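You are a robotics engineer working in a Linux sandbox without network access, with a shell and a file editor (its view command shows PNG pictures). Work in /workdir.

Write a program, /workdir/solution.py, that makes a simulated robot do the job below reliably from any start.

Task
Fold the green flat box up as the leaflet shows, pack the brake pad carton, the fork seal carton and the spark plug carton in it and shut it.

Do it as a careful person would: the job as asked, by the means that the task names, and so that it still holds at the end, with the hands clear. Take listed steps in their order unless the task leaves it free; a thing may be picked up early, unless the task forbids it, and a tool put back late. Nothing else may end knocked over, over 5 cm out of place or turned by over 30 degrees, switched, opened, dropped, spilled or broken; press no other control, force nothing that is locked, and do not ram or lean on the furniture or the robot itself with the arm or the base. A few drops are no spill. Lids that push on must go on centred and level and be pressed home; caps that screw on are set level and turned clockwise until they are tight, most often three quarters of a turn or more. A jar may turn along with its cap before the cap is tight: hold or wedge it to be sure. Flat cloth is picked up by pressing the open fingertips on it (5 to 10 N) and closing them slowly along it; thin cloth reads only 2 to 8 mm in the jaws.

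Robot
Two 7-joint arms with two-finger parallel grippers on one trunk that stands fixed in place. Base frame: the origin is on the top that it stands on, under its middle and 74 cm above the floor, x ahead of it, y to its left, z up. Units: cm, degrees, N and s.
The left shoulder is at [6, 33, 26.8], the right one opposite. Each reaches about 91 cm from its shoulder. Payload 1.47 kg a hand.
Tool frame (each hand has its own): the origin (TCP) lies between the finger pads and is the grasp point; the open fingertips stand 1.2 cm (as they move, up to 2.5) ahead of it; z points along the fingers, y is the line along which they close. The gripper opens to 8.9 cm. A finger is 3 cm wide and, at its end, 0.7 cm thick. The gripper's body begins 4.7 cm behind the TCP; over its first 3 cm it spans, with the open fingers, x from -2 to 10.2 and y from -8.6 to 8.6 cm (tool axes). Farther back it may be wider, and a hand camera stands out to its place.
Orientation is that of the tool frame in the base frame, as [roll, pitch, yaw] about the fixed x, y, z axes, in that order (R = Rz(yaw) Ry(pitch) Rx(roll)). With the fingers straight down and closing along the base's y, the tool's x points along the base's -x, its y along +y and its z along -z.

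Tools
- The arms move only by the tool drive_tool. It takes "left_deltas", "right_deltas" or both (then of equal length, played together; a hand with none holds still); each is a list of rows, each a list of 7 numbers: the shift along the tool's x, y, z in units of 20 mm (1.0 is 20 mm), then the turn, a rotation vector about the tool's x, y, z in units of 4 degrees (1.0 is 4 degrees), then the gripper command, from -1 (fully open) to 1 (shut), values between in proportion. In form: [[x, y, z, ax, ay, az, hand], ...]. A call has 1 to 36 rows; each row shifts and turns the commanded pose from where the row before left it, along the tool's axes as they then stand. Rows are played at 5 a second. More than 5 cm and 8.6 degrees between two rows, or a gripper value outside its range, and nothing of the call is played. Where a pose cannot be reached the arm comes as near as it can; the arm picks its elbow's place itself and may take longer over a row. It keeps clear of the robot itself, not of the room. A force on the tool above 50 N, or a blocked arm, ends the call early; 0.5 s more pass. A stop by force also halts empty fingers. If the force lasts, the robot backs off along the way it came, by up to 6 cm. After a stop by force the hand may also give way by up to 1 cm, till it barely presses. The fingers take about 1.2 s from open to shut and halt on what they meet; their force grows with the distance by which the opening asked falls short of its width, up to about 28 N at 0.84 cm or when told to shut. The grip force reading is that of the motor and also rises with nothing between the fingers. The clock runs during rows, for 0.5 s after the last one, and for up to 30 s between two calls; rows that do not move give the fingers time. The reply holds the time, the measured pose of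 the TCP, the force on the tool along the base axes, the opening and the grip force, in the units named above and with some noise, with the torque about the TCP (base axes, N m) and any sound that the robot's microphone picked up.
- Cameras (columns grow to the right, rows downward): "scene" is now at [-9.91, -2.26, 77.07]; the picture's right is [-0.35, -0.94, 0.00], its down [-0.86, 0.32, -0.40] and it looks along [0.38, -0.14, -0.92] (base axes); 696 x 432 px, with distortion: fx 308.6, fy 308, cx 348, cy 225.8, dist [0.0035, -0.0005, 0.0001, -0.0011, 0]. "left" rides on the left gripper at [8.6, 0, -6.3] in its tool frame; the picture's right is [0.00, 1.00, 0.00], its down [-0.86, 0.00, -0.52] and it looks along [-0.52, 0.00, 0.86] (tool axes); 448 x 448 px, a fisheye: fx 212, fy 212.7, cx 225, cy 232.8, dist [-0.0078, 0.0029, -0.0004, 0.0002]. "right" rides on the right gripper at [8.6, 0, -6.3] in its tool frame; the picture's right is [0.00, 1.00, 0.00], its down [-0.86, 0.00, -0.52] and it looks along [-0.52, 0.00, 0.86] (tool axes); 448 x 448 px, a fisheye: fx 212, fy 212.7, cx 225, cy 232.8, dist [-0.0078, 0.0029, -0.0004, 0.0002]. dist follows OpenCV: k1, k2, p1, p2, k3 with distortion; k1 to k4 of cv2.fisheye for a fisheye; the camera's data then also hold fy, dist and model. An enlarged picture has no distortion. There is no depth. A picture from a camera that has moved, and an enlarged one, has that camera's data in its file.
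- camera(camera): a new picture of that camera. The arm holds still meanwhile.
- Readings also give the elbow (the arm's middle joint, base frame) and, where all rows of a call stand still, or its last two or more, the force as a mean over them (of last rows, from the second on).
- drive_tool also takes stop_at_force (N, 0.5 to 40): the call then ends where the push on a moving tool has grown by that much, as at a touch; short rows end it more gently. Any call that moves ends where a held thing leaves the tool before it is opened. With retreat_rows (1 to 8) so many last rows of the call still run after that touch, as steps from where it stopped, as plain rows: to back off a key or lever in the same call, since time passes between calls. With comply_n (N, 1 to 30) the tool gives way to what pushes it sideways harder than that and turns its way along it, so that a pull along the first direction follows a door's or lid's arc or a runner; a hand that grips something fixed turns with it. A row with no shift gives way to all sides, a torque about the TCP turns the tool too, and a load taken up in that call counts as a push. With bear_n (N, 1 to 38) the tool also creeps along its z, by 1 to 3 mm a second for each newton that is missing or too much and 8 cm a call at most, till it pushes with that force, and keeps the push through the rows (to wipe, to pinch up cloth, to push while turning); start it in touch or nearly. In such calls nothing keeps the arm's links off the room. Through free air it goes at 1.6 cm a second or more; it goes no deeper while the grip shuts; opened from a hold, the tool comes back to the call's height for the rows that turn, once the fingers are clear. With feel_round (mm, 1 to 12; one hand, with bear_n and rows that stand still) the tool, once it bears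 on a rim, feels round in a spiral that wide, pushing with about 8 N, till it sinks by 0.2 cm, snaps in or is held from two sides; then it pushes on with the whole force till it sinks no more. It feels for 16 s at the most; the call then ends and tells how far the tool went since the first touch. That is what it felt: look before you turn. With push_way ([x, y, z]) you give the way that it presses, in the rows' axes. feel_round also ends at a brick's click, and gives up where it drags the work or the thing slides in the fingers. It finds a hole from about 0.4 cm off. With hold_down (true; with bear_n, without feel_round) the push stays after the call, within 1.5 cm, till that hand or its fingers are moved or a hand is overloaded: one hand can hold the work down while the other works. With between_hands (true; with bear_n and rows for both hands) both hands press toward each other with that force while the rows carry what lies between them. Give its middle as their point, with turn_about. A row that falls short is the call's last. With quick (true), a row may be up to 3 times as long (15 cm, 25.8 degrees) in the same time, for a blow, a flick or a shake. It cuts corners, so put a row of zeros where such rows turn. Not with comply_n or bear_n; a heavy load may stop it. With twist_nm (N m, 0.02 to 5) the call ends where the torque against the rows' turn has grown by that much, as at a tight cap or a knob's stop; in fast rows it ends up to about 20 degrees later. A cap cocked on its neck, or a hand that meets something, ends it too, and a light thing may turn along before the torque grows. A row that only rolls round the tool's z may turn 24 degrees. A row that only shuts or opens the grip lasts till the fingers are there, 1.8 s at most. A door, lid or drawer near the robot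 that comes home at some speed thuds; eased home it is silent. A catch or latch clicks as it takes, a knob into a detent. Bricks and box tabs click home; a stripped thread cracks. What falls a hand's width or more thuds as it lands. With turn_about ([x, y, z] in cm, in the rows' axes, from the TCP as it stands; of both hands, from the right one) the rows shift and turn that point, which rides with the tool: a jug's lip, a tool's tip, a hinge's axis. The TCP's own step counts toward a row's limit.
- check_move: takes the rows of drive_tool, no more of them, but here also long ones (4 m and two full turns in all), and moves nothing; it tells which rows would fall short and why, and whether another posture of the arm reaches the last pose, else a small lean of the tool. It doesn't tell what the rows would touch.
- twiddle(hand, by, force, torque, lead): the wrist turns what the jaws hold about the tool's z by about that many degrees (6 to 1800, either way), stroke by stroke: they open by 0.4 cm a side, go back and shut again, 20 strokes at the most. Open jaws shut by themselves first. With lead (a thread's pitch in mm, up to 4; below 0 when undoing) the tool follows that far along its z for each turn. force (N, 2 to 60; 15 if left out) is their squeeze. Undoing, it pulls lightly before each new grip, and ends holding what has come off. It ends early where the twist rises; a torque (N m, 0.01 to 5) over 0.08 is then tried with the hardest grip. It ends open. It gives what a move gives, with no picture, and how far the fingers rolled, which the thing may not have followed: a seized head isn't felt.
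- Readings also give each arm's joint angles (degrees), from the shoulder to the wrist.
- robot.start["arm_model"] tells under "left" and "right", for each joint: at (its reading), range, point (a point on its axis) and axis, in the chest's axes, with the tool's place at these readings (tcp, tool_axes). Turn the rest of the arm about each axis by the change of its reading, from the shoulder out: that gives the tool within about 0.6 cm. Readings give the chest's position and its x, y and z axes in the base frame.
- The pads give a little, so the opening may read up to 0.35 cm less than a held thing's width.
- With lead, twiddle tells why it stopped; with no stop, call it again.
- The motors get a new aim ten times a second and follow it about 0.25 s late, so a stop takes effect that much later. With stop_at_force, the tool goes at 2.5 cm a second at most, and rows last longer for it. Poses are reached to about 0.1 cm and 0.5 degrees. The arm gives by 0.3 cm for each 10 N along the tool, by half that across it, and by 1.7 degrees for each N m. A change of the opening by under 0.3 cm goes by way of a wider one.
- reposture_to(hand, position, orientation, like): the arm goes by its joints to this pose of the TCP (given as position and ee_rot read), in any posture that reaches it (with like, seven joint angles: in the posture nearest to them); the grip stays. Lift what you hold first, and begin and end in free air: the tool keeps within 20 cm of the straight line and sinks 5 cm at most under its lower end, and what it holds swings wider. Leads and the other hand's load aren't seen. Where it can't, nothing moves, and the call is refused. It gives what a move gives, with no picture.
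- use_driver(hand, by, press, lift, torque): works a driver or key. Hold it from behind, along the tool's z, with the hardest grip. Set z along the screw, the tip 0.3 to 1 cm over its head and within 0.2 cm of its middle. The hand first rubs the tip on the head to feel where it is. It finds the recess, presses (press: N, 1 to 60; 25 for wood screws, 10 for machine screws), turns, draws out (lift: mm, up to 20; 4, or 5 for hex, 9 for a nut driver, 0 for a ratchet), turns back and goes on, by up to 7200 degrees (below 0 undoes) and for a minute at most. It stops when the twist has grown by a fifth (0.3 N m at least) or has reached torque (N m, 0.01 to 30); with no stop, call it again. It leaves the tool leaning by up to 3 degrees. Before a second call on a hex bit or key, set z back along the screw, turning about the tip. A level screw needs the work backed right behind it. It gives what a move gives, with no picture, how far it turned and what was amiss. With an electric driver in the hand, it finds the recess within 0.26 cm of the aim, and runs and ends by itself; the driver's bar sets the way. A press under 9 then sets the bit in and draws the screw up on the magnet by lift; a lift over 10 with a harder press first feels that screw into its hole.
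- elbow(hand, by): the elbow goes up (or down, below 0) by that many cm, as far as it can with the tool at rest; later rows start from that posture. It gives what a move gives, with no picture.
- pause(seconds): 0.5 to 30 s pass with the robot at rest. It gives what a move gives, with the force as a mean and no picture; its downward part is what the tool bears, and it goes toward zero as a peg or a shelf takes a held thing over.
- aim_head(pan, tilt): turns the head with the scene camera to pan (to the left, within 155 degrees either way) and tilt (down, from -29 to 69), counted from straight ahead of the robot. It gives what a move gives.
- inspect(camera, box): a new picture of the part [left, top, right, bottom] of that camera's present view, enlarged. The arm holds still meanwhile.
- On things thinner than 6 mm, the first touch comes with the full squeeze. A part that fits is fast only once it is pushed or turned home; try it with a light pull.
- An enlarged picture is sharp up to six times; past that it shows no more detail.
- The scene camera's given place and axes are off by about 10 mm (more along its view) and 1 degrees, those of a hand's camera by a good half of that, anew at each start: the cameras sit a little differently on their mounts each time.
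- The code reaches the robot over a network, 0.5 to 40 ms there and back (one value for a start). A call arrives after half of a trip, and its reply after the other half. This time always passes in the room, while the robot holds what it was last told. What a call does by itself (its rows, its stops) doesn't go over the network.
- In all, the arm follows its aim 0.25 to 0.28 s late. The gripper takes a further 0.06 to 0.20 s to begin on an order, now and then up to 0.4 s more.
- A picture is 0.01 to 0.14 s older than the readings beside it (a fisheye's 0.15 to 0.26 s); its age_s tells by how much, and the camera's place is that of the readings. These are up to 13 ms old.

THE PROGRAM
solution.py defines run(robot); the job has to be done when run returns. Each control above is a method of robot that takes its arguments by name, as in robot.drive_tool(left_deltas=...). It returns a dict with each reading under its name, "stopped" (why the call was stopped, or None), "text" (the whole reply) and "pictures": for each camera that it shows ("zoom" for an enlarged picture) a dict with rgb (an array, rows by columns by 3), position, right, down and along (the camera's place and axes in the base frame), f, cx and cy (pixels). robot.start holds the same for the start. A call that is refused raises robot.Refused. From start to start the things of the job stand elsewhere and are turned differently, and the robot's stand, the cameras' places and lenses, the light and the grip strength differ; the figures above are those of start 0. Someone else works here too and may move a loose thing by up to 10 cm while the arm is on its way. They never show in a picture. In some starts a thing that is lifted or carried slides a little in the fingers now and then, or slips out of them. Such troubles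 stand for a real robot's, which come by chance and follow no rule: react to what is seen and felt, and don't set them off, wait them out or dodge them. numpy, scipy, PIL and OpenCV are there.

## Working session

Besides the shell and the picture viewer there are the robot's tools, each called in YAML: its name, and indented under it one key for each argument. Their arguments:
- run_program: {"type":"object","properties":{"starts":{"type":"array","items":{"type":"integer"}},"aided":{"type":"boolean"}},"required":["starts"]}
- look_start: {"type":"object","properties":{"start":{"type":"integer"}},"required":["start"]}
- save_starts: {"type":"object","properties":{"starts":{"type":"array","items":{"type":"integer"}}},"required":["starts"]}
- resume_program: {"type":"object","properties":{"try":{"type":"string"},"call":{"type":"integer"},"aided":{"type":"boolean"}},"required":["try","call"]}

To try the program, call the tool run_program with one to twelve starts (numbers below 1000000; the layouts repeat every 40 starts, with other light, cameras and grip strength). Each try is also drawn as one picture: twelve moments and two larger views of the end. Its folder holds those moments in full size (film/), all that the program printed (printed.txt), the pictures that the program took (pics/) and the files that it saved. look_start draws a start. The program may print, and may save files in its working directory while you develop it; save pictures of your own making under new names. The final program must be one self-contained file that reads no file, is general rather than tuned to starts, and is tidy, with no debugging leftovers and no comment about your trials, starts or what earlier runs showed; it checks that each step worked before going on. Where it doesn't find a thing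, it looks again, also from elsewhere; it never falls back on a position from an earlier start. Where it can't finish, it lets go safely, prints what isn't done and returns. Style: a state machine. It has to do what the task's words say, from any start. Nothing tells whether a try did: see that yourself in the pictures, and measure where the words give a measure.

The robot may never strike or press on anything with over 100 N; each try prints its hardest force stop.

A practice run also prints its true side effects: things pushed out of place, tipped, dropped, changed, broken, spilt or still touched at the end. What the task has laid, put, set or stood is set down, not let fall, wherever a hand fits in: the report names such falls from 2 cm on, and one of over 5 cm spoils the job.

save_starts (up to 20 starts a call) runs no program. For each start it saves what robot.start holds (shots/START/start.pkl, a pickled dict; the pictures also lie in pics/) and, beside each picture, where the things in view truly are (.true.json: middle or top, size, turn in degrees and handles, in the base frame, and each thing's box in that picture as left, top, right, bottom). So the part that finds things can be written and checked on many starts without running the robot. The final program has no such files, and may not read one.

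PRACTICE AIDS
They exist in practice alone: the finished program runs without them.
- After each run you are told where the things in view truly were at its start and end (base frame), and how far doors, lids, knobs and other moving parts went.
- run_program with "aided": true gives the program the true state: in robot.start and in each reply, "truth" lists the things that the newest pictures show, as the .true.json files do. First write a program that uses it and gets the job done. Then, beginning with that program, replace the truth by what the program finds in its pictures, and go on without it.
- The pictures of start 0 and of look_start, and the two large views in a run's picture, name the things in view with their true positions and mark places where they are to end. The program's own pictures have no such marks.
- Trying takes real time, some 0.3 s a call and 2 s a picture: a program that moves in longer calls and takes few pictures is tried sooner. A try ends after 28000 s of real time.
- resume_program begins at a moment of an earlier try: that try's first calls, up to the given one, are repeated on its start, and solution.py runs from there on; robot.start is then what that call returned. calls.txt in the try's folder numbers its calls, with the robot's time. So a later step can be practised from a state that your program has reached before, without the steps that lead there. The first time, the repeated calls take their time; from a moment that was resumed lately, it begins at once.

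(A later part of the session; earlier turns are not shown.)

```bash
cd /workdir; head -c 29000 src/e_steps.py
```

```text
# ---------------------------------------------------------------- the steps of the leaflet

STIFFNESS = 14.     # of an arm across its tool, in N/cm
NOTCH = 0.7     # a step on the back of each finger lies this far behind its tip


def mirrored(half, z):
    """Points round an outline, of which the right half is given."""
    return along([(x, y, z) for x, y in half + [(-x, y) for x, y in half[::-1]] + half[:1]])


LID_OUTLINE = [(13.2, 18.3), (13.2, 26.2), (8.5, 28.2), (7.5, 32.2)]
FLAT = mirrored([(9.3, -18.4), (14.4, -13), (14.4, 13)] + LID_OUTLINE, 1)
SIDES_UP = mirrored([(9.3, -18.4), (11, -13.7), (11, 13)] + LID_OUTLINE, 1)
FRONT_UP = mirrored([(10, -8.5), (10, 13)] + LID_OUTLINE, 1)
WINGS_UP = mirrored([(10, -8.5), (10, 28.5)], 1)
RIM = mirrored([(SIDE_X, -7.5), (SIDE_X, EAR_Y)], WALL)


def fingers_at(tip, rotation, width=0.):
    """The pose that puts the middle between the fingertips at a point."""
    return tip - rotation[..., 2] * finger_length(width), rotation, width


class Step:
    """One hand presses the card on the table at `hold`, leaning towards `away`; the other works."""
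    name, hold, away, weight, brace = '', None, 0., 18., 0.
    grounded = [vec(0, 0, 0)]       # points that need the table under them
    variants = (90, -90)
    result = {}     # the fold angles that the step should leave
    enough = None   # the least progress that has to be seen afterwards

    def progress(self, angles):
        return angles[self.name]

    def shapes(self):
        """Fold angles that the step may leave, done or not."""
        return [{name: angle} for name in self.result for angle in np.arange(-35., 125, 6)]

    def needs_hold(self, angles):
        return True

    def keys(self, variant):
        """The poses, in the box frame, that the working hand has to reach; the first is clear of the box."""
        raise NotImplementedError

    def pairs(self, variant):
        """Further poses of the working hand, each with the pose that the holding hand has then."""
        return []

    def holding(self, places, foot):
        """Attitudes for the holding hand: leaning away from the work, or towards its own arm."""
        away = places[:, 2] + self.away
        inward = wrap(azimuth(foot - to_base(places, self.hold)) - away)
        return [attitude(away + np.clip(inward, -swing, swing), lean, camera) for swing, lean, camera in
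                ((45, 28, 180), (90, 45, 180), (0, 22, 90), (0, 22, -90), (75, 28, 90), (75, 28, -90))]

    def perform(self, job):
        raise NotImplementedError


class Fold(Step):
    """Fold a panel that lies flat: prise its edge off the table, then push it over its crease."""
    lean, bulk, grip, brace = 18., TIP, 11., 5.
    prising = 0, 8, 16, 25, 34, 43      # far enough for the crease to take a set

    def __init__(self, name, crease, out, length, angle, hold):
        self.name, self.crease, self.out, self.length, self.angle = name, vec(*crease, 0), out, length, angle
        self.hold, self.away, self.result = vec(*hold, CARD), out + 180, {name: 0.6 * (angle - 10)}
        self.enough = self.result[name] - 16
        self.grounded = [self.hold, self.crease + heading(out) * (length + 1.5)]

    def pose(self, variant, x, z, lean, width=0.):
        """Fingers with their innermost tip edge x out from the crease and z above the table."""
        out = heading(self.out)
        tip = self.crease + x * out + z * UP + (self.bulk + width / 2) * (out * cos(lean) - UP * sin(lean))
        return fingers_at(tip, attitude(self.out, lean, variant), width)

    def corner(self, job):
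        """Where (x, z) the innermost tip edge of the working hand is."""
        tip = job.tip() - self.crease
        lean = np.degrees(np.arccos(-job.body.pose(job.stance.worker)[1][2, 2].clip(-1, 1)))
        return vec(tip @ heading(self.out) - self.bulk * cos(lean), tip[2] + self.bulk * sin(lean))

    @staticmethod
    def arc(angle, radius):
        """Where a point of the panel's outer face is (x, z) at a fold angle."""
        return vec(radius * cos(angle) + CARD / 2 * sin(angle), CARD / 2 * (1 - cos(angle)) + radius * sin(angle))

    def edge(self, angle):
        """Where the panel's edge is (x, z) while it is prised up."""
        return self.arc(angle, self.length)

    def notched(self, edge):
        """Where the tip is (x, z) when the panel's edge sits firmly in the notch on the finger's back."""
        return np.maximum(edge * (1 - 0.4 / norm(edge)) - NOTCH * vec(sin(self.lean), cos(self.lean)), [-99, 0.45])

    def path(self):
        under = [self.notched(self.edge(angle)) for angle in (28, 40, 55)]
        return under + [self.arc(angle, self.length - 1) for angle in np.linspace(70, self.angle, 7)]

    def keys(self, variant):
        path = self.path()
        return [self.pose(variant, self.length + 1.2, CLEAR, 0), self.pose(variant, self.length + 1.2, 0, 0),
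                self.pose(variant, self.length + 1.2, 0.5, self.lean),
                self.pose(variant, *max(path, key=lambda point: point[1]), self.lean),
                self.pose(variant, *path[-1], self.lean)]

    def bite(self, job):
        """Wedge a corner of the shut fingers against the panel's edge and lift it by friction; tells if it slipped."""
        body, hand = job.body, job.stance.worker
        inward = -heading(self.out + job.place[2])
        position, rotation, _ = self.pose(job.stance.variant, self.length + 1.2, 0, 0)
        rotation = turn(heading(self.out + 90), -2) @ turn(heading(self.out), -2) @ turn(UP, 3) @ rotation
        job.approach([(position + 0.6 * UP, rotation, 0.)])
        job.work([(position - 0.1 * UP, rotation, 0.)], 0.15)
        body.press(hand, [(-UP, 3)])
        body.shift(hand, 1.2 * inward, 0.4)
        body.press(hand, [(-UP, 3), (inward, self.grip)], 1.8)
        job.log('edge')
        if -body.force(hand) @ inward < 5:      # the edge stands off the table already
            return False
        for last, angle in zip(self.prising, self.prising[1:]):
            x, z = self.edge(angle) - self.edge(last)
            more = np.clip((self.grip + body.force(hand) @ inward) / STIFFNESS, -0.2, 0.4)
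            body.shift(hand, z * UP + (more + 0.1 - x) * inward, 0.3)
            if -body.force(hand) @ inward < 1.5:
                job.log(f'lost {angle}')
                return last < 25
        job.log('prised')
        return False

    def ease_off(self, job):
        """Let the panel sink back gently."""
        x, z = self.corner(job)
        job.work([self.pose(job.stance.variant, self.length + out, height, 0) for out, height in
                  ((0, max(0.4, z / 2.5)), (1.2, 0.6))] if x > self.length - 1 else
                 [self.pose(job.stance.variant, self.length + 1.2, max(z, 0.6), 0)], 0.4)

    def resisted(self, job, angle):
        """Whether the panel pushes back on the fingers, as it does when they hold it at that angle."""
        job.body.call('pause', seconds=1)
        force = np.array(job.body.reading[job.stance.worker + '_mean force'])
        job.log(f'felt {angle} {force @ (heading(self.out + job.place[2]) * sin(angle) - UP * cos(angle)):.1f}')
        return force @ (heading(self.out + job.place[2]) * sin(angle) - UP * cos(angle)) > 1.5

    def prise(self, job):
        """Leave the panel's edge standing off the table; tells if that seemed to work."""
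        slipped = self.bite(job)
        self.ease_off(job)
        return not slipped

    def sweep(self, job):
        """Get the fingers under the panel and take it along its path."""
        variant, path = job.stance.variant, self.path()
        job.approach([self.pose(variant, self.length + 1.2, 0.9, self.lean)])
        job.log('set')
        job.work([self.pose(variant, self.length + x, z, self.lean) for x, z in ((0.7, 0.3), (-0.4, 0.4))], 0.3)
        job.work([self.pose(variant, *point, self.lean) for point in path[:3]], 0.7)
        job.work([self.pose(variant, *point, self.lean) for point in path[3:]])

    def lift(self, job):
        variant = job.stance.variant
        job.work([self.pose(variant, self.length + 1.2, CLEAR, 0)], 3)
        for again in range(4):
            if again:
                job.steady(self)
            if not self.prise(job):
                continue
            self.sweep(job)
            if self.resisted(job, self.angle):
                return
            job.work([self.pose(variant, *self.path()[-1] + [0.5, 2], self.lean), self.pose(variant, 2, CLEAR + 2, self.lean),
                      self.pose(variant, self.length + 2, CLEAR + 2, 0)], 3)
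        raise Trouble(f'the {self.name} did not come off the table')

    def perform(self, job):
        variant = job.stance.variant
        self.lift(job)
        x, z = np.clip(self.path()[-1] - self.corner(job), -0.5, 0.5)
        job.body.shift(job.stance.worker, x * heading(self.out + job.place[2]) + z * UP, 0.3)
        job.body.call('pause', seconds=5)
        job.log('held')
        back = [self.arc(angle, self.length - 0.5) for angle in np.linspace(self.angle - 15, self.angle / 2 - 3, 5)]
        job.work([self.pose(variant, *point, self.lean) for point in back + [vec(back[-1][0] + 1.4, CLEAR)]], 2)
        job.log('left')


class Ear(Step):
    """Sweep an ear of a raised side round its upright crease."""
    variants, weight = (0, 90, 180, -90), 10.

    def __init__(self, name, side, end):
        self.name, self.mirror = name, vec(side, end, 0)
        self.angle, self.enough = (164, 82) if end > 0 else (150, 69)   # a back ear that sticks out jams the back wall
        self.result = {name: 0.61 * (self.angle - 10)}
        self.hold, self.away = vec(-2 * side, -2 * end, CARD), azimuth(-self.mirror)

    def pose(self, variant, angle, z=1.5):
        """Shut fingers against the ear's outer face at a fold angle."""
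        rotation = attitude(variant)
        outward, behind = vec(-sin(angle), cos(angle), 0) * self.mirror, vec(cos(angle), sin(angle), 0) * self.mirror
        bulk = np.abs(behind @ rotation[:, :2]) @ [1.5, 1.3] + CARD / 2
        return fingers_at(vec(SIDE_X + 0.3, EAR_Y, 0) * self.mirror + 3.3 * outward + bulk * behind + z * UP, rotation)

    def keys(self, variant):
        return [self.pose(variant, -52, CLEAR), self.pose(variant, -52), self.pose(variant, self.angle)]

    def perform(self, job):
        variant, start = job.stance.variant, min(-52, job.card.angles[self.name] - 32)
        job.approach([self.pose(variant, start, z) for z in (CLEAR, 1.5)])
        job.work([self.pose(variant, angle) for angle in np.linspace(-30, self.angle, 12)], 1.8)
        job.body.call('pause', seconds=4)
        job.log('held')
        job.work([self.pose(variant, angle) for angle in np.linspace(self.angle - 20, 65, 4)]
                 + [self.pose(variant, 65, CLEAR)], 3)
        job.log('left')


class Front(Fold):
    """Raise the front wall, roll its inner half over the ears and pinch the tabs into their slots."""
    grip, prising = 10., (0, 6, 14, 23, 33, 43, 48)

    def __init__(self):
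        super().__init__('front wall', (0, -WALL_Y), -90., 10.05, 160, (0, 3))
        self.result = dict.fromkeys(('front wall', 'wall top', 'inner wall'), 90.)
        self.enough = None      # the tabs are heard and the wall is felt

    def shapes(self):
        raised = itertools.product((1, 12, 26, 44, 52), (1, 20, 55), (1, 36, 52))
        return [dict(zip(self.result, shape)) for shape in (*raised, (90, 78, 101), (90, 90, 90)) if shape[2] < shape[1] + 1]

    def edge(self, angle):
        return self.arc(min(angle, 4 + angle / 10), WALL) + self.arc(angle, self.length - WALL)

    def path(self):
        curling = [self.notched(self.edge(angle)) for angle in (20, 32, 44, 56)]
        raising = [self.notched(self.arc(angle, 8.9)) for angle in (45, 58)] + [self.arc(angle, 8) for angle in (72, 86, 100)]
        return curling + raising + [vec(-2.7, 7.8), vec(-3.5, 7), vec(-3.5, 6)]

    def prise(self, job):
        """A second bite is needed before a finger fits well under the edge."""
        if not Fold.prise(self, job):
            return False
        job.log('first')
        return Fold.prise(self, job)

    def astride(self, variant, x, z, width, lean=38):
        """Open fingers with the tip of the outer pad at (x, z)."""
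        return self.pose(variant, x - (width + TIP) * cos(lean), z + (width + TIP) * sin(lean), lean, width)

    def rolling(self, variant):
        """The outer finger keeps the front wall upright while the inner one turns the inner wall down."""
        return [self.astride(variant, -0.05, z, width, lean) for z, width, lean in
                ((4.1, 3.7, 38), (3.4, 3.7, 28), (3.3, 3.35, 18), (3.2, 3., 8), (2.9, 2.55, 0), (2, 2.55, 0), (1.1, 2.55, 0))]

    def keys(self, variant):
        return super().keys(variant) + [self.pose(variant, -4.3, 3, 2), self.astride(variant, 3.8, 2.2, 8.5),
                                        self.astride(variant, 0, 4.3, 8.5), self.rolling(variant)[-1]]

    def curl(self, job):
        """Give all three creases a set, so that the open fingers can span the wall."""
        variant = job.stance.variant
        self.lift(job)
        for x, z, lean in ((-3.4, 5.2, 18), (-3.3, 4.4, 14), (-4.5, 3.7, 8), (-4.3, 3.0, 2), (-4.1, 2.4, 0)):
            job.work([self.pose(variant, x, z, lean)], 0.6)
            if job.body.force(job.stance.worker)[2] > 20:
                break
        job.log('shut')
        job.work([self.pose(variant, x, z, 14) for x, z in ((-3.8, 4.5), (-3, 7.5), (-1, 10), (1, 11.5))], 1.5)
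        job.card.angles.update(zip(self.result, (52, 55, 45)))
        job.log('released')

    def roll(self, job):
        """Pinch the inner wall against the front wall and drag it down; tells if it got there."""
        body, hand, variant = job.body, job.stance.worker, job.stance.variant
        job.approach([self.astride(variant, 8, 9.5, 8.5), self.astride(variant, 3.8, 2.2, 8.5)], 2)
        job.work([self.astride(variant, -0.05, 4.3, 8.5)], 1)
        job.log('up')
        for pose in self.rolling(variant):
            job.work([pose], 1.5)
            job.log('roll')
            if body.opening(hand) > pose[2] + 1.2:
                return False
        job.work([self.astride(variant, 0.1, 1.1, 1.3, 0)])
        for width in (0.5, 0.):
            job.work([self.pose(variant, -0.35 - TIP - width / 2, 1.1, 0, width)])
            body.call('pause', seconds=1)
            job.log('pinched')
            if body.opening(hand) < 1.1:
                break
        else:
            return False
        body.press(hand, [(-UP, 19)], 0.8)
        job.log('dragged')
        return True

    def press_top(self, job, x):
        """Press on the top of the wall, so far from its middle; tells if it was firm."""
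        body, hand = job.body, job.stance.worker
        above = [self.pose(job.stance.variant, -0.55 - TIP, z, 0) for z in (CLEAR + 1, 5.8, 5.1)]
        above = [(position + [x, 0, 0], *rest) for position, *rest in above]
        job.approach(above[:2])
        job.work(above[2:], 0.2)
        firm = body.press(hand, [(-UP, 10)], 0.8) and body.press(hand, [(-UP, 30)])
        job.log(f'top {firm} {body.clicks}')
        body.rise(hand, 2)
        return firm

    def perform(self, job):
        body, hand = job.body, job.stance.worker
        if job.card.angles[self.name] < 38 and not body.clicks:
            self.curl(job)
        for _ in range(6):
            rolled = body.clicks >= 2 or self.roll(job)
            body.move(hand, [(None, None, min(OPEN, max(3., body.opening(hand) + 1.5)))])
            body.rise(hand, 2)
            job.log(f'left {rolled} {body.clicks}')
            job.card.angles.update(zip(self.result, (90, 78, 101) if rolled else (52, 55, 45)))
            job.steady(self)
            if rolled or job.card.angles[self.name] > 80:
                for x in (0, 4, -4):
                    if not self.press_top(job, x):
                        body.clicks = 0
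                    if body.clicks != 1:
                        break
            if body.clicks >= 2:
                return
        raise Trouble('the tabs of the front wall did not click')


class Pack(Step):
    """Lay the cartons on the box's floor."""
    name = 'cartons'

    def keys(self, variant):
        return [fingers_at(vec(x, 0, z), attitude(variant), 7) for x, z in ((0, CLEAR + 3), (-5, 1), (5, 1))]


class Lid(Fold):
    """Crease the back wall by a wing, push it up with the lid, and bring the lid down while the other hand tucks its flap in."""
    variants = (1, -1)      # the wing that is used
    lean, bulk, brace = 15., 1.5, 0.

    def __init__(self):
        super().__init__('lid', (0, WALL_Y), 90., FLAP_Y - WALL_Y + CARD / 2, 110, (2.7, -2.6))
        self.hold[2] += 2.2
        self.result, self.enough = {'back wall': 90., 'lid': 88., 'lid flap': 80.}, 172

    def progress(self, angles):
        return angles['back wall'] + angles['lid']

    def shapes(self):
        return [dict(zip(self.result, (wall, lid, 80 if lid > 70 else 62)))
                for wall in np.arange(1., 95, 8) for lid in np.arange(1., 95, 8) if lid < max(wall + 30, 60)]

    def needs_hold(self, angles):
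        return angles['back wall'] < min(10 + angles['lid'], 30)

    def pose(self, variant, x, z, lean, width=0.):
        return super().pose(0, x, z, lean, width)

    def holding(self, places, foot):
        return [attitude(places[:, 2] - 90, 20)]

    @staticmethod
    def by_wing(side, wall, lid, width, short=0.):
        """Fingers astride a wing, with the back wall and the lid at fold angles, drawn back by so much."""
        tip, rotation = vec(side * WING_X, 20.5, 1.5), attitude(90, 20 - min(wall + lid, 42))
        for y, angle in ((LID_Y, lid), (WALL_Y, wall)):
            hinge = vec(0, y, CARD / 2)
            tip = hinge + turn([1, 0, 0], angle) @ (tip - hinge)
        return fingers_at(tip - short * rotation[:, 2], rotation, width)

    @staticmethod
    def in_front(y, z, lean=0.):
        """The holding hand before the box, with the edge of its tips that is next to the lid at (y, z)."""
        return fingers_at(vec(0, y - 1.5 * cos(lean), z - 1.5 * sin(lean)), attitude(-90, lean))

    def over(self, angle, radius):
        """Fingers on the lid, once the back wall stands; the lid is shut at 180 degrees."""
        x, z = vec(0, WALL) + self.arc(angle, radius)
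        heel = 3 * max(0, sin(self.lean) - cos(self.lean) * sin(angle))     # on a level lid, the tips' other edge touches first
        return self.pose(0, x, z + heel, self.lean)

    def path(self):
        below = 2.8 * vec(sin(self.lean), cos(self.lean))
        return [self.edge(angle) - below for angle in np.linspace(12, 72, 7)] + [self.arc(84, 17.6)]

    def keys(self, variant):
        return [self.by_wing(variant, 0, 0, 3, CLEAR), self.by_wing(variant, 0, 0, 0), self.by_wing(variant, 60, -18, 0),
                self.pose(variant, self.length + 2.5, 1.5, self.lean)]

    def pairs(self, variant):
        return [(self.over(110, 12), self.in_front(-7.1, 5.5, 20)), (self.over(172, 8), self.in_front(-7, 5.3, 8)),
                (self.over(180, 11), self.in_front(-11, 6.4, 8))]

    def crease_wall(self, job):
        """Lift the lid by a wing until the back wall's crease has a set."""
        side, start = job.stance.variant, vec(job.card.angles['back wall'], job.card.angles['lid'])
        job.approach([self.by_wing(side, *start, 3.2, short) for short in (CLEAR, 3.5)])
        job.work([self.by_wing(side, *start, width) for width in (3.2, 0)], 1.5)
        job.watch('pinched')
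        job.work([self.by_wing(side, *start * (1 - wall / 60) + (wall, lid), 0)
                  for wall, lid in ((15, 0), (30, -3), (45, -10), (60, -18))])
        job.body.call('pause', seconds=2)
        job.log('wall')
        job.work([self.by_wing(side, wall, lid, 0) for wall, lid in ((48, -8), (36, -2))])
        job.work([self.by_wing(side, 36, -2, 3.2, short) for short in (0, CLEAR)], 2)
        job.card.angles.update({'back wall': 16., 'lid': -1.})
        job.log('let go')

    def stand_on_wall(self, job, poses):
        """Bring the holding hand down on the top of the front wall."""
        body, holder = job.body, OTHER[job.stance.worker]
        lag = body.lag(holder)
        body.move(holder, [(position + lag, *rest) for position, *rest in (placed(job.place, pose) for pose in poses)], 0.6)
        body.shift(holder, -0.6 * UP, 0.15)
        body.press(holder, [(-UP, 14)], 1.)
        job.log('on wall', holder)

    def step_back(self, job, poses):
        holder = OTHER[job.stance.worker]
        job.body.shift(holder, 0.8 * UP)
        job.body.move(holder, [placed(job.place, pose) for pose in poses])

    def bring_over(self, job):
        """Push the lid up from behind and down until its flap is within the front wall."""
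        body, hand = job.body, job.stance.worker
        body.level = 19.
        body.shift(OTHER[hand], 4 * UP)
        self.step_back(job, [self.in_front(-7.1, 7.5, 20)])
        self.stand_on_wall(job, [self.in_front(-7.1, 5.85, 20)])
        job.work([self.pose(0, self.length + 2.5, z, self.lean) for z in (19, 1.5)], 3)
        job.work([self.pose(0, *point, self.lean) for point in self.path()], 1.5)
        job.log('raised')
        job.work([self.over(angle, radius) for angle, radius in ((96, 12.8), (110, 12), (122, 9.5), (135, 7))], 0.5,
                 stop_at_force=20)
        job.log('135')
        self.step_back(job, [self.in_front(-10.4, 6.6, 20), self.in_front(-10.4, 6.4)])
        job.work([self.over(angle, radius) for angle, radius in ((147, 5.2), (157, 4.2))], 0.6)
        job.watch('157')
        self.stand_on_wall(job, [self.in_front(-9, 6.3), self.in_front(-6.85, 5.65, 8)])
        job.watch('tucked')
        for angle, radius in ((159, 6), (162, 7), (165, 7.5), (168, 8), (171, 8), (173, 8)):
            job.work([self.over(angle, radius)], 0.5)
            job.log(f'{angle}')
            if body.force(hand)[2] > 16:
                break
        job.watch('entered')
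        self.step_back(job, [self.in_front(-11, 6.4, 8)])
        job.log('alone')

    def perform(self, job):
        body, hand, angles = job.body, job.stance.worker, job.card.angles
        if job.held:
            self.crease_wall(job)
        if min(angles['back wall'], angles['lid']) < 70:
            self.bring_over(job)
        else:
            self.step_back(job, [self.in_front(-11, 13, 8)])
            job.approach([self.over(140, 11), self.over(160, 10)])
        for radius in (9.5, 11):
            job.work([self.over(177, radius)], 0.5)
        firm = body.press(hand, [(-UP, 12)], 1.2) and job.tip()[2] < WALL + 0.9
        body.call('pause', seconds=3)
        job.log('pressed')
        body.shift(hand, UP, 0.3)
        body.shift(hand, 3 * UP, 0.6)
        body.level = 10.
        job.let_go()
        body.call('pause', seconds=3)
        job.watch('left')
        if not firm:
            raise Trouble('the lid did not go down')


STAGES = [  # the card's outline before each stage, and the stage's steps, whose order is free
    (FLAT, [Fold('left side', (-SIDE_X, 0), 180., WALL, 152, (2, 0)), Fold('right side', (SIDE_X, 0), 0., WALL, 152, (-2, 0))]),
    (SIDES_UP, [Ear('left front ear', -1, -1), Ear('right front ear', 1, -1),
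                Ear('left back ear', -1, 1), Ear('right back ear', 1, 1)]),
    (SIDES_UP, [Front()]),
    (FRONT_UP, [Fold('left lid wing', (-WING_X, 22.2), 180., 4., 163, (2, 21)),
                Fold('right lid wing', (WING_X, 22.2), 0., 4., 163, (-2, 21)),
                Fold('lid flap', (0, FLAP_Y), 90., 3.96, 106, (0, 18))]),
    (WINGS_UP, [Pack()]),
    (WINGS_UP, [Lid()])]
STEPS = [step for _, steps in STAGES for step in steps]

def outline_before(step):
    return next(outline for outline, steps in STAGES if step in steps)
```

```bash
cd /workdir; tail -c +29001 src/e_steps.py; cat src/f_plan.py
```

```text
# ---------------------------------------------------------------- choosing places and postures

AMPLE = 4.      # more room than this is no better
NO_ROOM = -9.
SWIVELS = 0., 25., -25.     # of an elbow round its arm's line


def placed(places, pose):
    """A pose of the box frame in the base frame, for one place of the box or many."""
    position, rotation, width = pose
    return to_base(places, position), turn(UP, np.asarray(places)[..., 2]) @ rotation, width


def reach(body, hand, poses, swivel=0.):
    """The room that an arm leaves along poses, and its postures and balls there."""
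    postures, slack = body.arms[hand].follow(poses, swivel)
    widths = np.reshape([pose[2] for pose in poses], (-1,) + (1,) * (postures.ndim - 2))
    balls = body.arms[hand].balls(postures, widths)
    return np.minimum(slack, body.room.clearance(balls).min(0)), postures, balls


@dataclass
class Stance:
    """How the arms stand for a step, and the room that this leaves."""
    room: float = NO_ROOM
    worker: str = None
    variant: float = None
    posture: np.ndarray = None
    hold: np.ndarray = None
    hold_posture: np.ndarray = None


def stances(body, step, places, swivels):
    """The roomiest stance for a step at each place of the box."""
    best, room = [Stance()] * len(places), np.full(len(places), NO_ROOM)
    spot = None if step.hold is None else to_base(places, step.hold)
    for worker, variant, swivel in itertools.product(HANDS, step.variants, swivels):
        held = len(step.keys(variant))
        keys = [placed(places, pose) for pose in step.keys(variant) + [pair[0] for pair in step.pairs(variant)]]
        far = np.array([norm((position - body.arms[worker].foot)[:, :2]) for position, _, _ in keys])
        near = np.flatnonzero((room < AMPLE) & (far.max(0) < 82) & (far.min(0) > 14))
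        if not len(near):
            continue
        free, postures, balls = reach(body, worker, [(key[0][near], key[1][near], key[2]) for key in keys], swivel)
        if spot is None:
            for i, k in zip(near, range(len(near))):
                if free[k] > room[i]:
                    room[i], best[i] = free[k], Stance(free[k], worker, variant, postures[0, k])
            continue
        for rotation in step.holding(places, body.arms[OTHER[worker]].foot):
            ks = np.flatnonzero((free > np.maximum(room[near], -1)) & (room[near] < AMPLE))
            if not len(ks):
                break
            where = near[ks]
            poses = [fingers_at(spot[where] + UP * height, rotation[where]) for height in (CLEAR, 0)]
            poses += [placed(places[where], pair[1]) for pair in step.pairs(variant)]
            left, holding, hold_balls = reach(body, OTHER[worker], poses, swivel)
            hand = from_base(places[where, None], hold_balls[1, :, 4:len(HAND_BALLS)])
            rim = (distances(hand, RIM) - HAND_BALLS[4:, 3:4]).min((-1, -2))
            mine, its = [0, *range(len(keys))], [0] + [1] * held + list(range(2, len(poses)))
            gap = gap_between(balls[mine][:, ks], hold_balls[its])
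            left = np.min([left, free[ks], 2 * rim + 2, gap[0] - 2, gap.min(0) + 1], 0)
            for j in np.flatnonzero(left > room[where]):
                room[where[j]] = left[j]
                best[where[j]] = Stance(left[j], worker, variant, postures[0, ks[j]], rotation[where[j]], holding[0, j])
    return best


def footing(room, outline, places):
    """How well the card lies at places: clear of everything, and mostly on the table."""
    def spread(points):
        return to_base(places[:, None], np.array(points))
    inner = outline[::2] * [0.35, 1, 1]
    return np.min([room.distance(spread(np.r_[outline, inner])).min(1) + 1.5, room.inside(spread(outline)).min(1) + 14,
                   room.inside(spread([(x, y, 0) for x in (-7, 7) for y in (-6, 12)])).min(1)], 0)


class Chart:
    """Places of the box on a grid: how well each step can be done at each, and the ways between them."""
    move_cost = 40.

    def __init__(self, body, place):
        self.body = body
        x, y = (place[:2] + 1.5) % 3 - 1.5
        axes = x + np.arange(9, 70, 3), y + np.arange(-69, 70, 3), place[2] + np.arange(-180, 180, 10)
        self.places = np.stack(np.meshgrid(*axes, indexing='ij'), -1).reshape(-1, 3)
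        self.index = np.arange(len(self.places)).reshape([len(axis) for axis in axes])
        self.far = np.array([norm(self.places[:, :2] - arm.foot[:2]) for arm in body.arms.values()])
        self.footings = [footing(body.room, outline, self.places) for outline, _ in STAGES]
        sample = (np.indices(self.index.shape).sum(0).ravel() % 2 == 0) & (self.far.max(0) < 95)
        self.costs = {step: self.rate(step, np.where(sample & (free > 1), free, NO_ROOM), (0.,))
                      for (_, steps), free in zip(STAGES, self.footings) for step in steps}
        # The flat card cannot be turned, so the few places that it can be slid to get a closer look.
        free = np.where(self.near(place, 1, 1), AMPLE, np.where(self.near(place, 25, 1), self.footings[0] + 0.5, NO_ROOM))
        for step in STAGES[0][1]:
            self.costs[step] = np.minimum(self.costs[step], self.rate(step, free, SWIVELS))

    def rate(self, step, free, swivels):
        """The cost of doing a step at each of the places where the card lies free."""
        fit = np.flatnonzero(free > 0.8)
        pressed = to_base(self.places[fit, None], np.array(step.grounded))
        room = np.minimum(free[fit], self.body.room.inside(pressed).min(1))
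        fit, room = fit[room > 0.3], np.minimum(room[room > 0.3], AMPLE)
        room = np.minimum(room, [stance.room for stance in stances(self.body, step, self.places[fit], swivels)])
        cost = np.full(len(self.places), np.inf)
        cost[fit] = np.where(room > 0, 8 * (AMPLE - room) ** 2, np.inf)
        return cost

    def links(self, stage, turning):
        """Neighbouring places (from, to) and the cost of sliding the card between them."""
        free, index = self.footings[stage], self.index
        toll = 1 + 4 * np.maximum(3 - free, 0) ** 2 + 30 * np.minimum(free, 0) ** 2 + np.maximum(self.far.min(0) - 62, 0) ** 2
        pairs = [(index[1:], index[:-1], 3), (index[:, 1:], index[:, :-1], 3),
                 (index[1:, 1:], index[:-1, :-1], 4.2), (index[1:, :-1], index[:-1, 1:], 4.2)]
        pairs += [(index, np.roll(index, 1, 2), 3)] * turning
        a, b, length = (np.concatenate([np.broadcast_to(pair[i], pair[0].shape).ravel() for pair in pairs]) for i in range(3))
        return np.r_[a, b], np.r_[b, a], np.tile(length * (toll[a] + toll[b]) / 4, 2)

    def near(self, place, distance, angle):
        return (norm(self.places[:, :2] - place[:2]) < distance) & (np.abs(wrap(self.places[:, 2] - place[2])) < angle)

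    def shun(self, step, place):
        """Make a place, where a step has given trouble, less inviting for it."""
        self.costs[step] = self.costs[step] + 25 * self.near(place, 7, 25)

    def plan(self, done, place):
        """The steps that remain, each with the places that lead to the one where it is done."""
        count = len(self.places)
        off = norm(self.places[:, :2] - place[:2]) + np.abs(wrap(self.places[:, 2] - place[2])) / 3
        start = np.where(self.near(place, 2.8, 6) | (off == off.min()), off, np.inf)
        states, trail = {frozenset(done): start}, {}
        for stage, (_, steps) in enumerate(STAGES):
            for _ in set(steps) - set(done):
                following = {}
                for state, cost in states.items():
                    a, b, length = self.links(stage, bool(state))
                    seeds = np.flatnonzero(np.isfinite(cost))
                    graph = sparse.csr_matrix((np.r_[length, cost[seeds] + self.move_cost],
                                               (np.r_[a, np.full(len(seeds), count)], np.r_[b, seeds])), (count + 1,) * 2)
                    moved, before = (part[:count] for part in dijkstra(graph, indices=count, return_predecessors=True))
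                    for step in (step for step in steps if step not in state):
                        total = np.minimum(cost, moved) + self.costs[step]
                        trail.setdefault(state | {step}, []).append((total, step, cost <= moved, before))
                        following[state | {step}] = np.minimum(following.get(state | {step}, np.inf), total)
                states = following
        (state, cost), = states.items()
        if not np.isfinite(cost.min()):
            raise Trouble('there is no place on the table where the arms can do all the steps')
        plan, at = [], cost.argmin()
        while state in trail:
            _, step, stayed, before = min(trail[state], key=lambda option: option[0][at])
            way = [at]
            while not stayed[at] and before[way[0]] != count:
                way.insert(0, before[way[0]])
            plan.insert(0, (step, self.places[way]))
            state, at = state - {step}, way[0]
        return plan


def stepped(corners):
    """Places, close together, along straight moves between places."""
    way = [corners[0]]
    for corner in corners[1:]:
        change = np.r_[corner[:2] - way[-1][:2], wrap(corner[2] - way[-1][2])]
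        count = int(max(norm(change[:2]) / 1.5, abs(change[2]) / 4)) + 1
        way += list(way[-1] + np.outer(np.arange(1, count + 1) / count, change))
    return np.array(way)


def straightened(room, outline, corners):
    """A way through places that leaves out the corners that it can."""
    kept, i = [corners[0]], 0
    while i < len(corners) - 1:
        for j in range(len(corners) - 1, i, -1):
            least = min(footing(room, outline, np.array(corners[i:j + 1])).min(), 3)
            if footing(room, outline, stepped([corners[i], corners[j]])).min() > least - 0.3:
                break
        kept.append(corners[j])
        i = j
    return stepped(kept)
```

```bash
cd /workdir; sed -n 1,290p src/g_job.py
```

```text
# ---------------------------------------------------------------- the job

LEANS = 0, 22, 40   # of a hand that holds a carton; the last one does not fit into the box


@dataclass(eq=False)
class Carton:
    name: str
    colour: str
    size: tuple             # length, width and height
    berth: tuple            # where it goes on the box's floor, lengthwise along X
    place: np.ndarray = None
    boxed: bool = False     # it lies on the box's floor
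    packed: bool = False

    @property
    def symmetry(self):
        return 90 if self.size[0] == self.size[1] else 180

    def grasp(self, level, lean):
        """The pose that holds the carton across its width, in its own frame."""
        return fingers_at(vec(0, 0, level + 0.45 + 1.5 * sin(lean)), attitude(0, lean, 180), self.size[1])

    def outline(self):
        length, width, _ = self.size
        return to_base(self.place, mirrored([(length / 2, -width / 2), (length / 2, width / 2)], 0))


@dataclass
class Carriage:
    """How a carton is taken somewhere: the grasp, and the arm's postures above and at both ends."""
    hand: str
    lean: float
    turned: float
    start: np.ndarray
    goal: np.ndarray
    end: np.ndarray
    level: float


class Job:
    """A state machine: each state is a method that gives the next one."""
    patience = 14   # so many things may go wrong

    def __init__(self, robot):
        self.body = Body(robot)
        self.eyes = Eyes(self.body)
        self.card = self.eyes.card
        self.cartons = [Carton('fork seal carton', 'blue', (5., 5., 2.), (-4.7, 2.)),
                        Carton('spark plug carton', 'yellow', (8.8, 2.5, 2.3), (3.2, 3.8)),
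                        Carton('brake pad carton', 'red', (7.8, 5., 2.2), (2.7, -2.1))]
        self.chart = self.agenda = self.stance = self.begun = self.held = self.load = None
        self.slack, self.done, self.failed, self.rounds = np.zeros(3), [], [], 0

    @property
    def place(self):
        return self.card.place

    @property
    def step(self):
        return self.agenda[0][0] if self.agenda else None

    def run(self):
        state = self.survey
        while state:
            try:
                state = state()
            except (Trouble, self.body.robot.Refused) as trouble:
                print(f'{state.__name__}: {trouble}')
                self.failed.append(self.step)
                if state == self.finish:
                    return
                state = self.recover if self.chart and len(self.failed) <= self.patience else self.finish

    # ------------------------------------------------------------ states

    def survey(self):
        """Find the card, the table and the cartons, and chart where the steps can be done."""
        body, found = self.body, False
        for again, views in enumerate(self.lookouts()):
            found = self.eyes.find_card(views, anywhere=True) or found
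            body.room = body.room or find_room(views, [arm.foot for arm in body.arms.values()], self.card)
            if found and all([carton.place is not None or self.find(carton, views, again) for carton in self.cartons]):
                self.chart = Chart(body, self.place)
                return self.plan
        raise Trouble('the box and the three cartons are not all to be seen')

    def plan(self):
        self.rounds += 1
        if len(self.done) == len(STEPS) or self.rounds > 100:
            return self.finish
        self.agenda = self.chart.plan(self.done, self.place)
        step, way = self.agenda[0]
        if self.in_the_way():
            return self.clear_way
        if len(way) == 1 and self.choose(step).room > -0.5:
            return self.calibrate if 'left' in self.eyes.doubts else self.fold if step.result else self.pack
        if len(way) == 1 and norm(way[0, :2] - self.place[:2]) < 1 and abs(wrap(way[0, 2] - self.place[2])) < 3:
            self.chart.shun(step, way[0])
            return self.plan
        return self.slide

    def clear_way(self):
        """Set a carton aside that lies where the card is going to be."""
        self.let_go()
        self.park(self.in_the_way()[0])
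        return self.plan

    def slide(self):
        """Slide the card to where the next step is done: under shut fingers while flat, later by a side."""
        self.let_go()
        step, corners = self.agenda[0]
        body = self.body
        if not self.done:
            corners = np.c_[corners[:, :2], np.full(len(corners), self.place[2])]
        outline = outline_before(step)
        hand, grip, postures, count = self.best_grip(straightened(body.room, outline, [self.place, *corners]))
        body.enter(hand, postures)
        if self.moved([hand]):
            return self.plan
        way = straightened(body.room, outline, [self.place, *corners])[:count]
        poses = [placed(place, grip) for place in way]
        if self.done:
            body.move(hand, [(poses[0][0] + UP * 4, poses[0][1], 3.5)])
            body.move(hand, [(*poses[0][:2], 3.5)], 0.5, stop_at_force=8)
            body.move(hand, [poses[0]])
            body.move(hand, poses, 2)
            self.card.place = way[-1]
        else:
            self.drag(hand, poses[0], way)
        self.let_go()
        self.moved([hand])
        return self.plan

    def calibrate(self):
        """Look at the card from all round, to learn how the cameras sit on the hands."""
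        views = []
        for hand in HANDS:
            spins = sorted((-110, 0, 110), reverse=self.body.joints(hand)[6] > 0)
            for spin, spot in zip(spins, ((-7, 0, 0), (0, 17, 0), (7, 0, 0))):
                if self.hover(hand, to_base(self.place, vec(*spot)), spin):
                    views += self.eyes.views([hand])
        if len(views) < 2 or self.eyes.fit_card(views, self.place, self.card.angles, rough=True) < 0.7:
            raise Trouble('the pictures of the card do not agree')
        for hand in HANDS:
            del self.eyes.doubts[hand]
        return self.plan

    def fold(self):
        """Do the next step of the leaflet."""
        step = self.step
        if not self.stay_for(step):
            self.let_go()
            self.stance = stance = self.choose(step)
            holder = OTHER[stance.worker]
            self.body.travel({holder: stance.hold_posture, stance.worker: stance.posture})
            if self.moved(HANDS):
                return self.plan
            if step.needs_hold(self.card.angles):
                self.bear_on(holder, fingers_at(to_base(self.place, step.hold), stance.hold), step.weight,
                             -step.brace * heading(self.place[2] + step.away))
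                self.held = holder, step.hold
        if self.moved(HANDS):
            self.let_go()
            return self.plan
        self.begun, self.slack = step, np.zeros(3)
        step.perform(self)
        return self.check

    def check(self):
        """Measure the folds that the step has left, from elsewhere if they are hard to see."""
        step = self.step
        self.card.angles.update(step.result)
        if step.enough:
            any(self.measure(views) for views in self.looks())
            progress = step.progress(self.card.angles)
            if progress < step.enough - 4 * min(self.failed.count(step), 2):
                raise Trouble(f'the {step.name} is folded by only {progress:.0f} degrees')
        self.done.append(step)
        self.begun = None
        return self.plan

    def pack(self):
        self.let_go()
        for carton in self.cartons:
            if not carton.packed:
                carriage = self.carriage(carton, self.berths(carton, self.place), 0, CARD)
                if carriage:
                    self.transfer(carton, carriage)
                else:
                    self.park(carton)
                return self.plan
        self.done.append(self.step)
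        return self.plan

    def recover(self):
        """Let go, and find out how things stand."""
        self.let_go()
        if self.step and self.failed.count(self.step) > 1 and self.top() < 12:
            self.chart.shun(self.step, self.agenda[0][1][-1])
        found, missing = False, [carton for carton in self.cartons if not carton.packed]
        for again, views in enumerate(self.lookouts()):
            found = self.measure(views, anywhere=True) or found
            missing = [carton for carton in missing if not self.find(carton, views, again)]
            if found and not missing:
                break
        return self.plan

    def finish(self):
        for step in STEPS:
            if step not in self.done:
                print('not done:', step.name)
        self.let_go()
        if self.body.room:
            self.body.travel({hand: self.body.aside(hand, self.body.joints(OTHER[hand])[None])[0] for hand in HANDS})
        return None

    # ------------------------------------------------------------ looking

    def top(self):
        return np.concatenate(self.card.solids())[:, 2].max()

    def lookouts(self):
        """Views of the whole table: with the arms where they are, and then drawn back to different sides."""
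        body = self.body
        yield self.eyes.panorama()
        for share in (0.8, 0.15, 0.5):
            try:
                body.travel({hand: body.refuges(hand)[int(share * len(body.refuges(hand)))] for hand in HANDS})
            except Trouble:
                continue
            yield self.eyes.panorama()

    def looks(self):
        """Views of the card: with the hands where they are, and then from above it."""
        yield self.eyes.views(HANDS)
        yield self.eyes.overview()
        self.let_go()
        for spin, hand in itertools.product((0, 110, -110), HANDS):
            if self.hover(hand, to_base(self.place, vec(0, 5, 0)), spin):
                yield self.eyes.views([hand])

    def moved(self, hands):
        """Look at the card; tells if it is not where it was thought to be."""
        known = self.place
        if not (self.eyes.find_card(self.eyes.views(hands)) or self.eyes.find_card(self.eyes.overview())):
            raise Trouble('the box is not where it was')
        return norm(self.place[:2] - known[:2]) > 2 or abs(wrap(self.place[2] - known[2])) > 5

    def measure(self, views, anywhere=False):
        """Find the card and the folds of the step that is begun; tells if the views show both."""
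        clear = self.eyes.find_card(views, anywhere)
        if self.begun:
            gauged = self.card.gauge(views, self.begun.shapes())
            clear = self.eyes.find_card(views, anywhere) and gauged
        self.body.level = max(5.5, self.top() + 0.3)
        return clear

    def find(self, carton, views, again):
        """Search for a carton where it was, round the box, and anywhere; tells if it was found."""
        areas = [(carton.place, 14, 0.55 - 0.08 * again), (self.place, 55, 0.62 - 0.07 * again), (vec(25, 0), 90, 0.8)]
        return any(self.spot(carton, views, *area) for area in areas if area[0] is not None)

    def spot(self, carton, views, centre, reach, needed):
        place, sureness = find_carton(views, carton, centre, reach, CARD * carton.boxed)
        if carton.place is not None and norm((place - carton.place)[:2]) < 1.5:
            needed /= 3
        if sureness > needed:
            if carton.place is not None:
                place[2] = carton.place[2] + wrap((place[2] - carton.place[2]) * 360 / carton.symmetry) * carton.symmetry / 360
            carton.place = place
            carton.boxed = (np.abs(from_base(self.place, place * [1, 1, 0])[:2]) < [SIDE_X, WALL_Y]).all()
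        return sureness > needed

    def hover(self, hand, target, spin):
        """Bring a hand's camera over a point, with the last joint at an angle; tells if there was a way."""
        body, arm = self.body, self.body.arms[hand]
        shares, swings = (part.ravel() for part in np.meshgrid((0, 0.1, 0.2, 0.3, 0.4, -0.2), (0, 12, -12, 25, -25)))
        spots = arm.foot + spun((target - arm.foot) * (1 - shares[:, None]), swings) + 21 * UP
        (postures,), slack = arm.follow([(spots, attitude(azimuth(spots - arm.foot)))])
        postures[:, 6] = spin
        fit = np.minimum(slack, body.room.clearance(body.balls(hand, postures), body.level)) > 2
        for posture in postures[fit][norm(spots[fit] - target).argsort()][:9:4]:
            try:
                body.enter(hand, posture[None])
                return True
            except Trouble:
                continue
        return False
```

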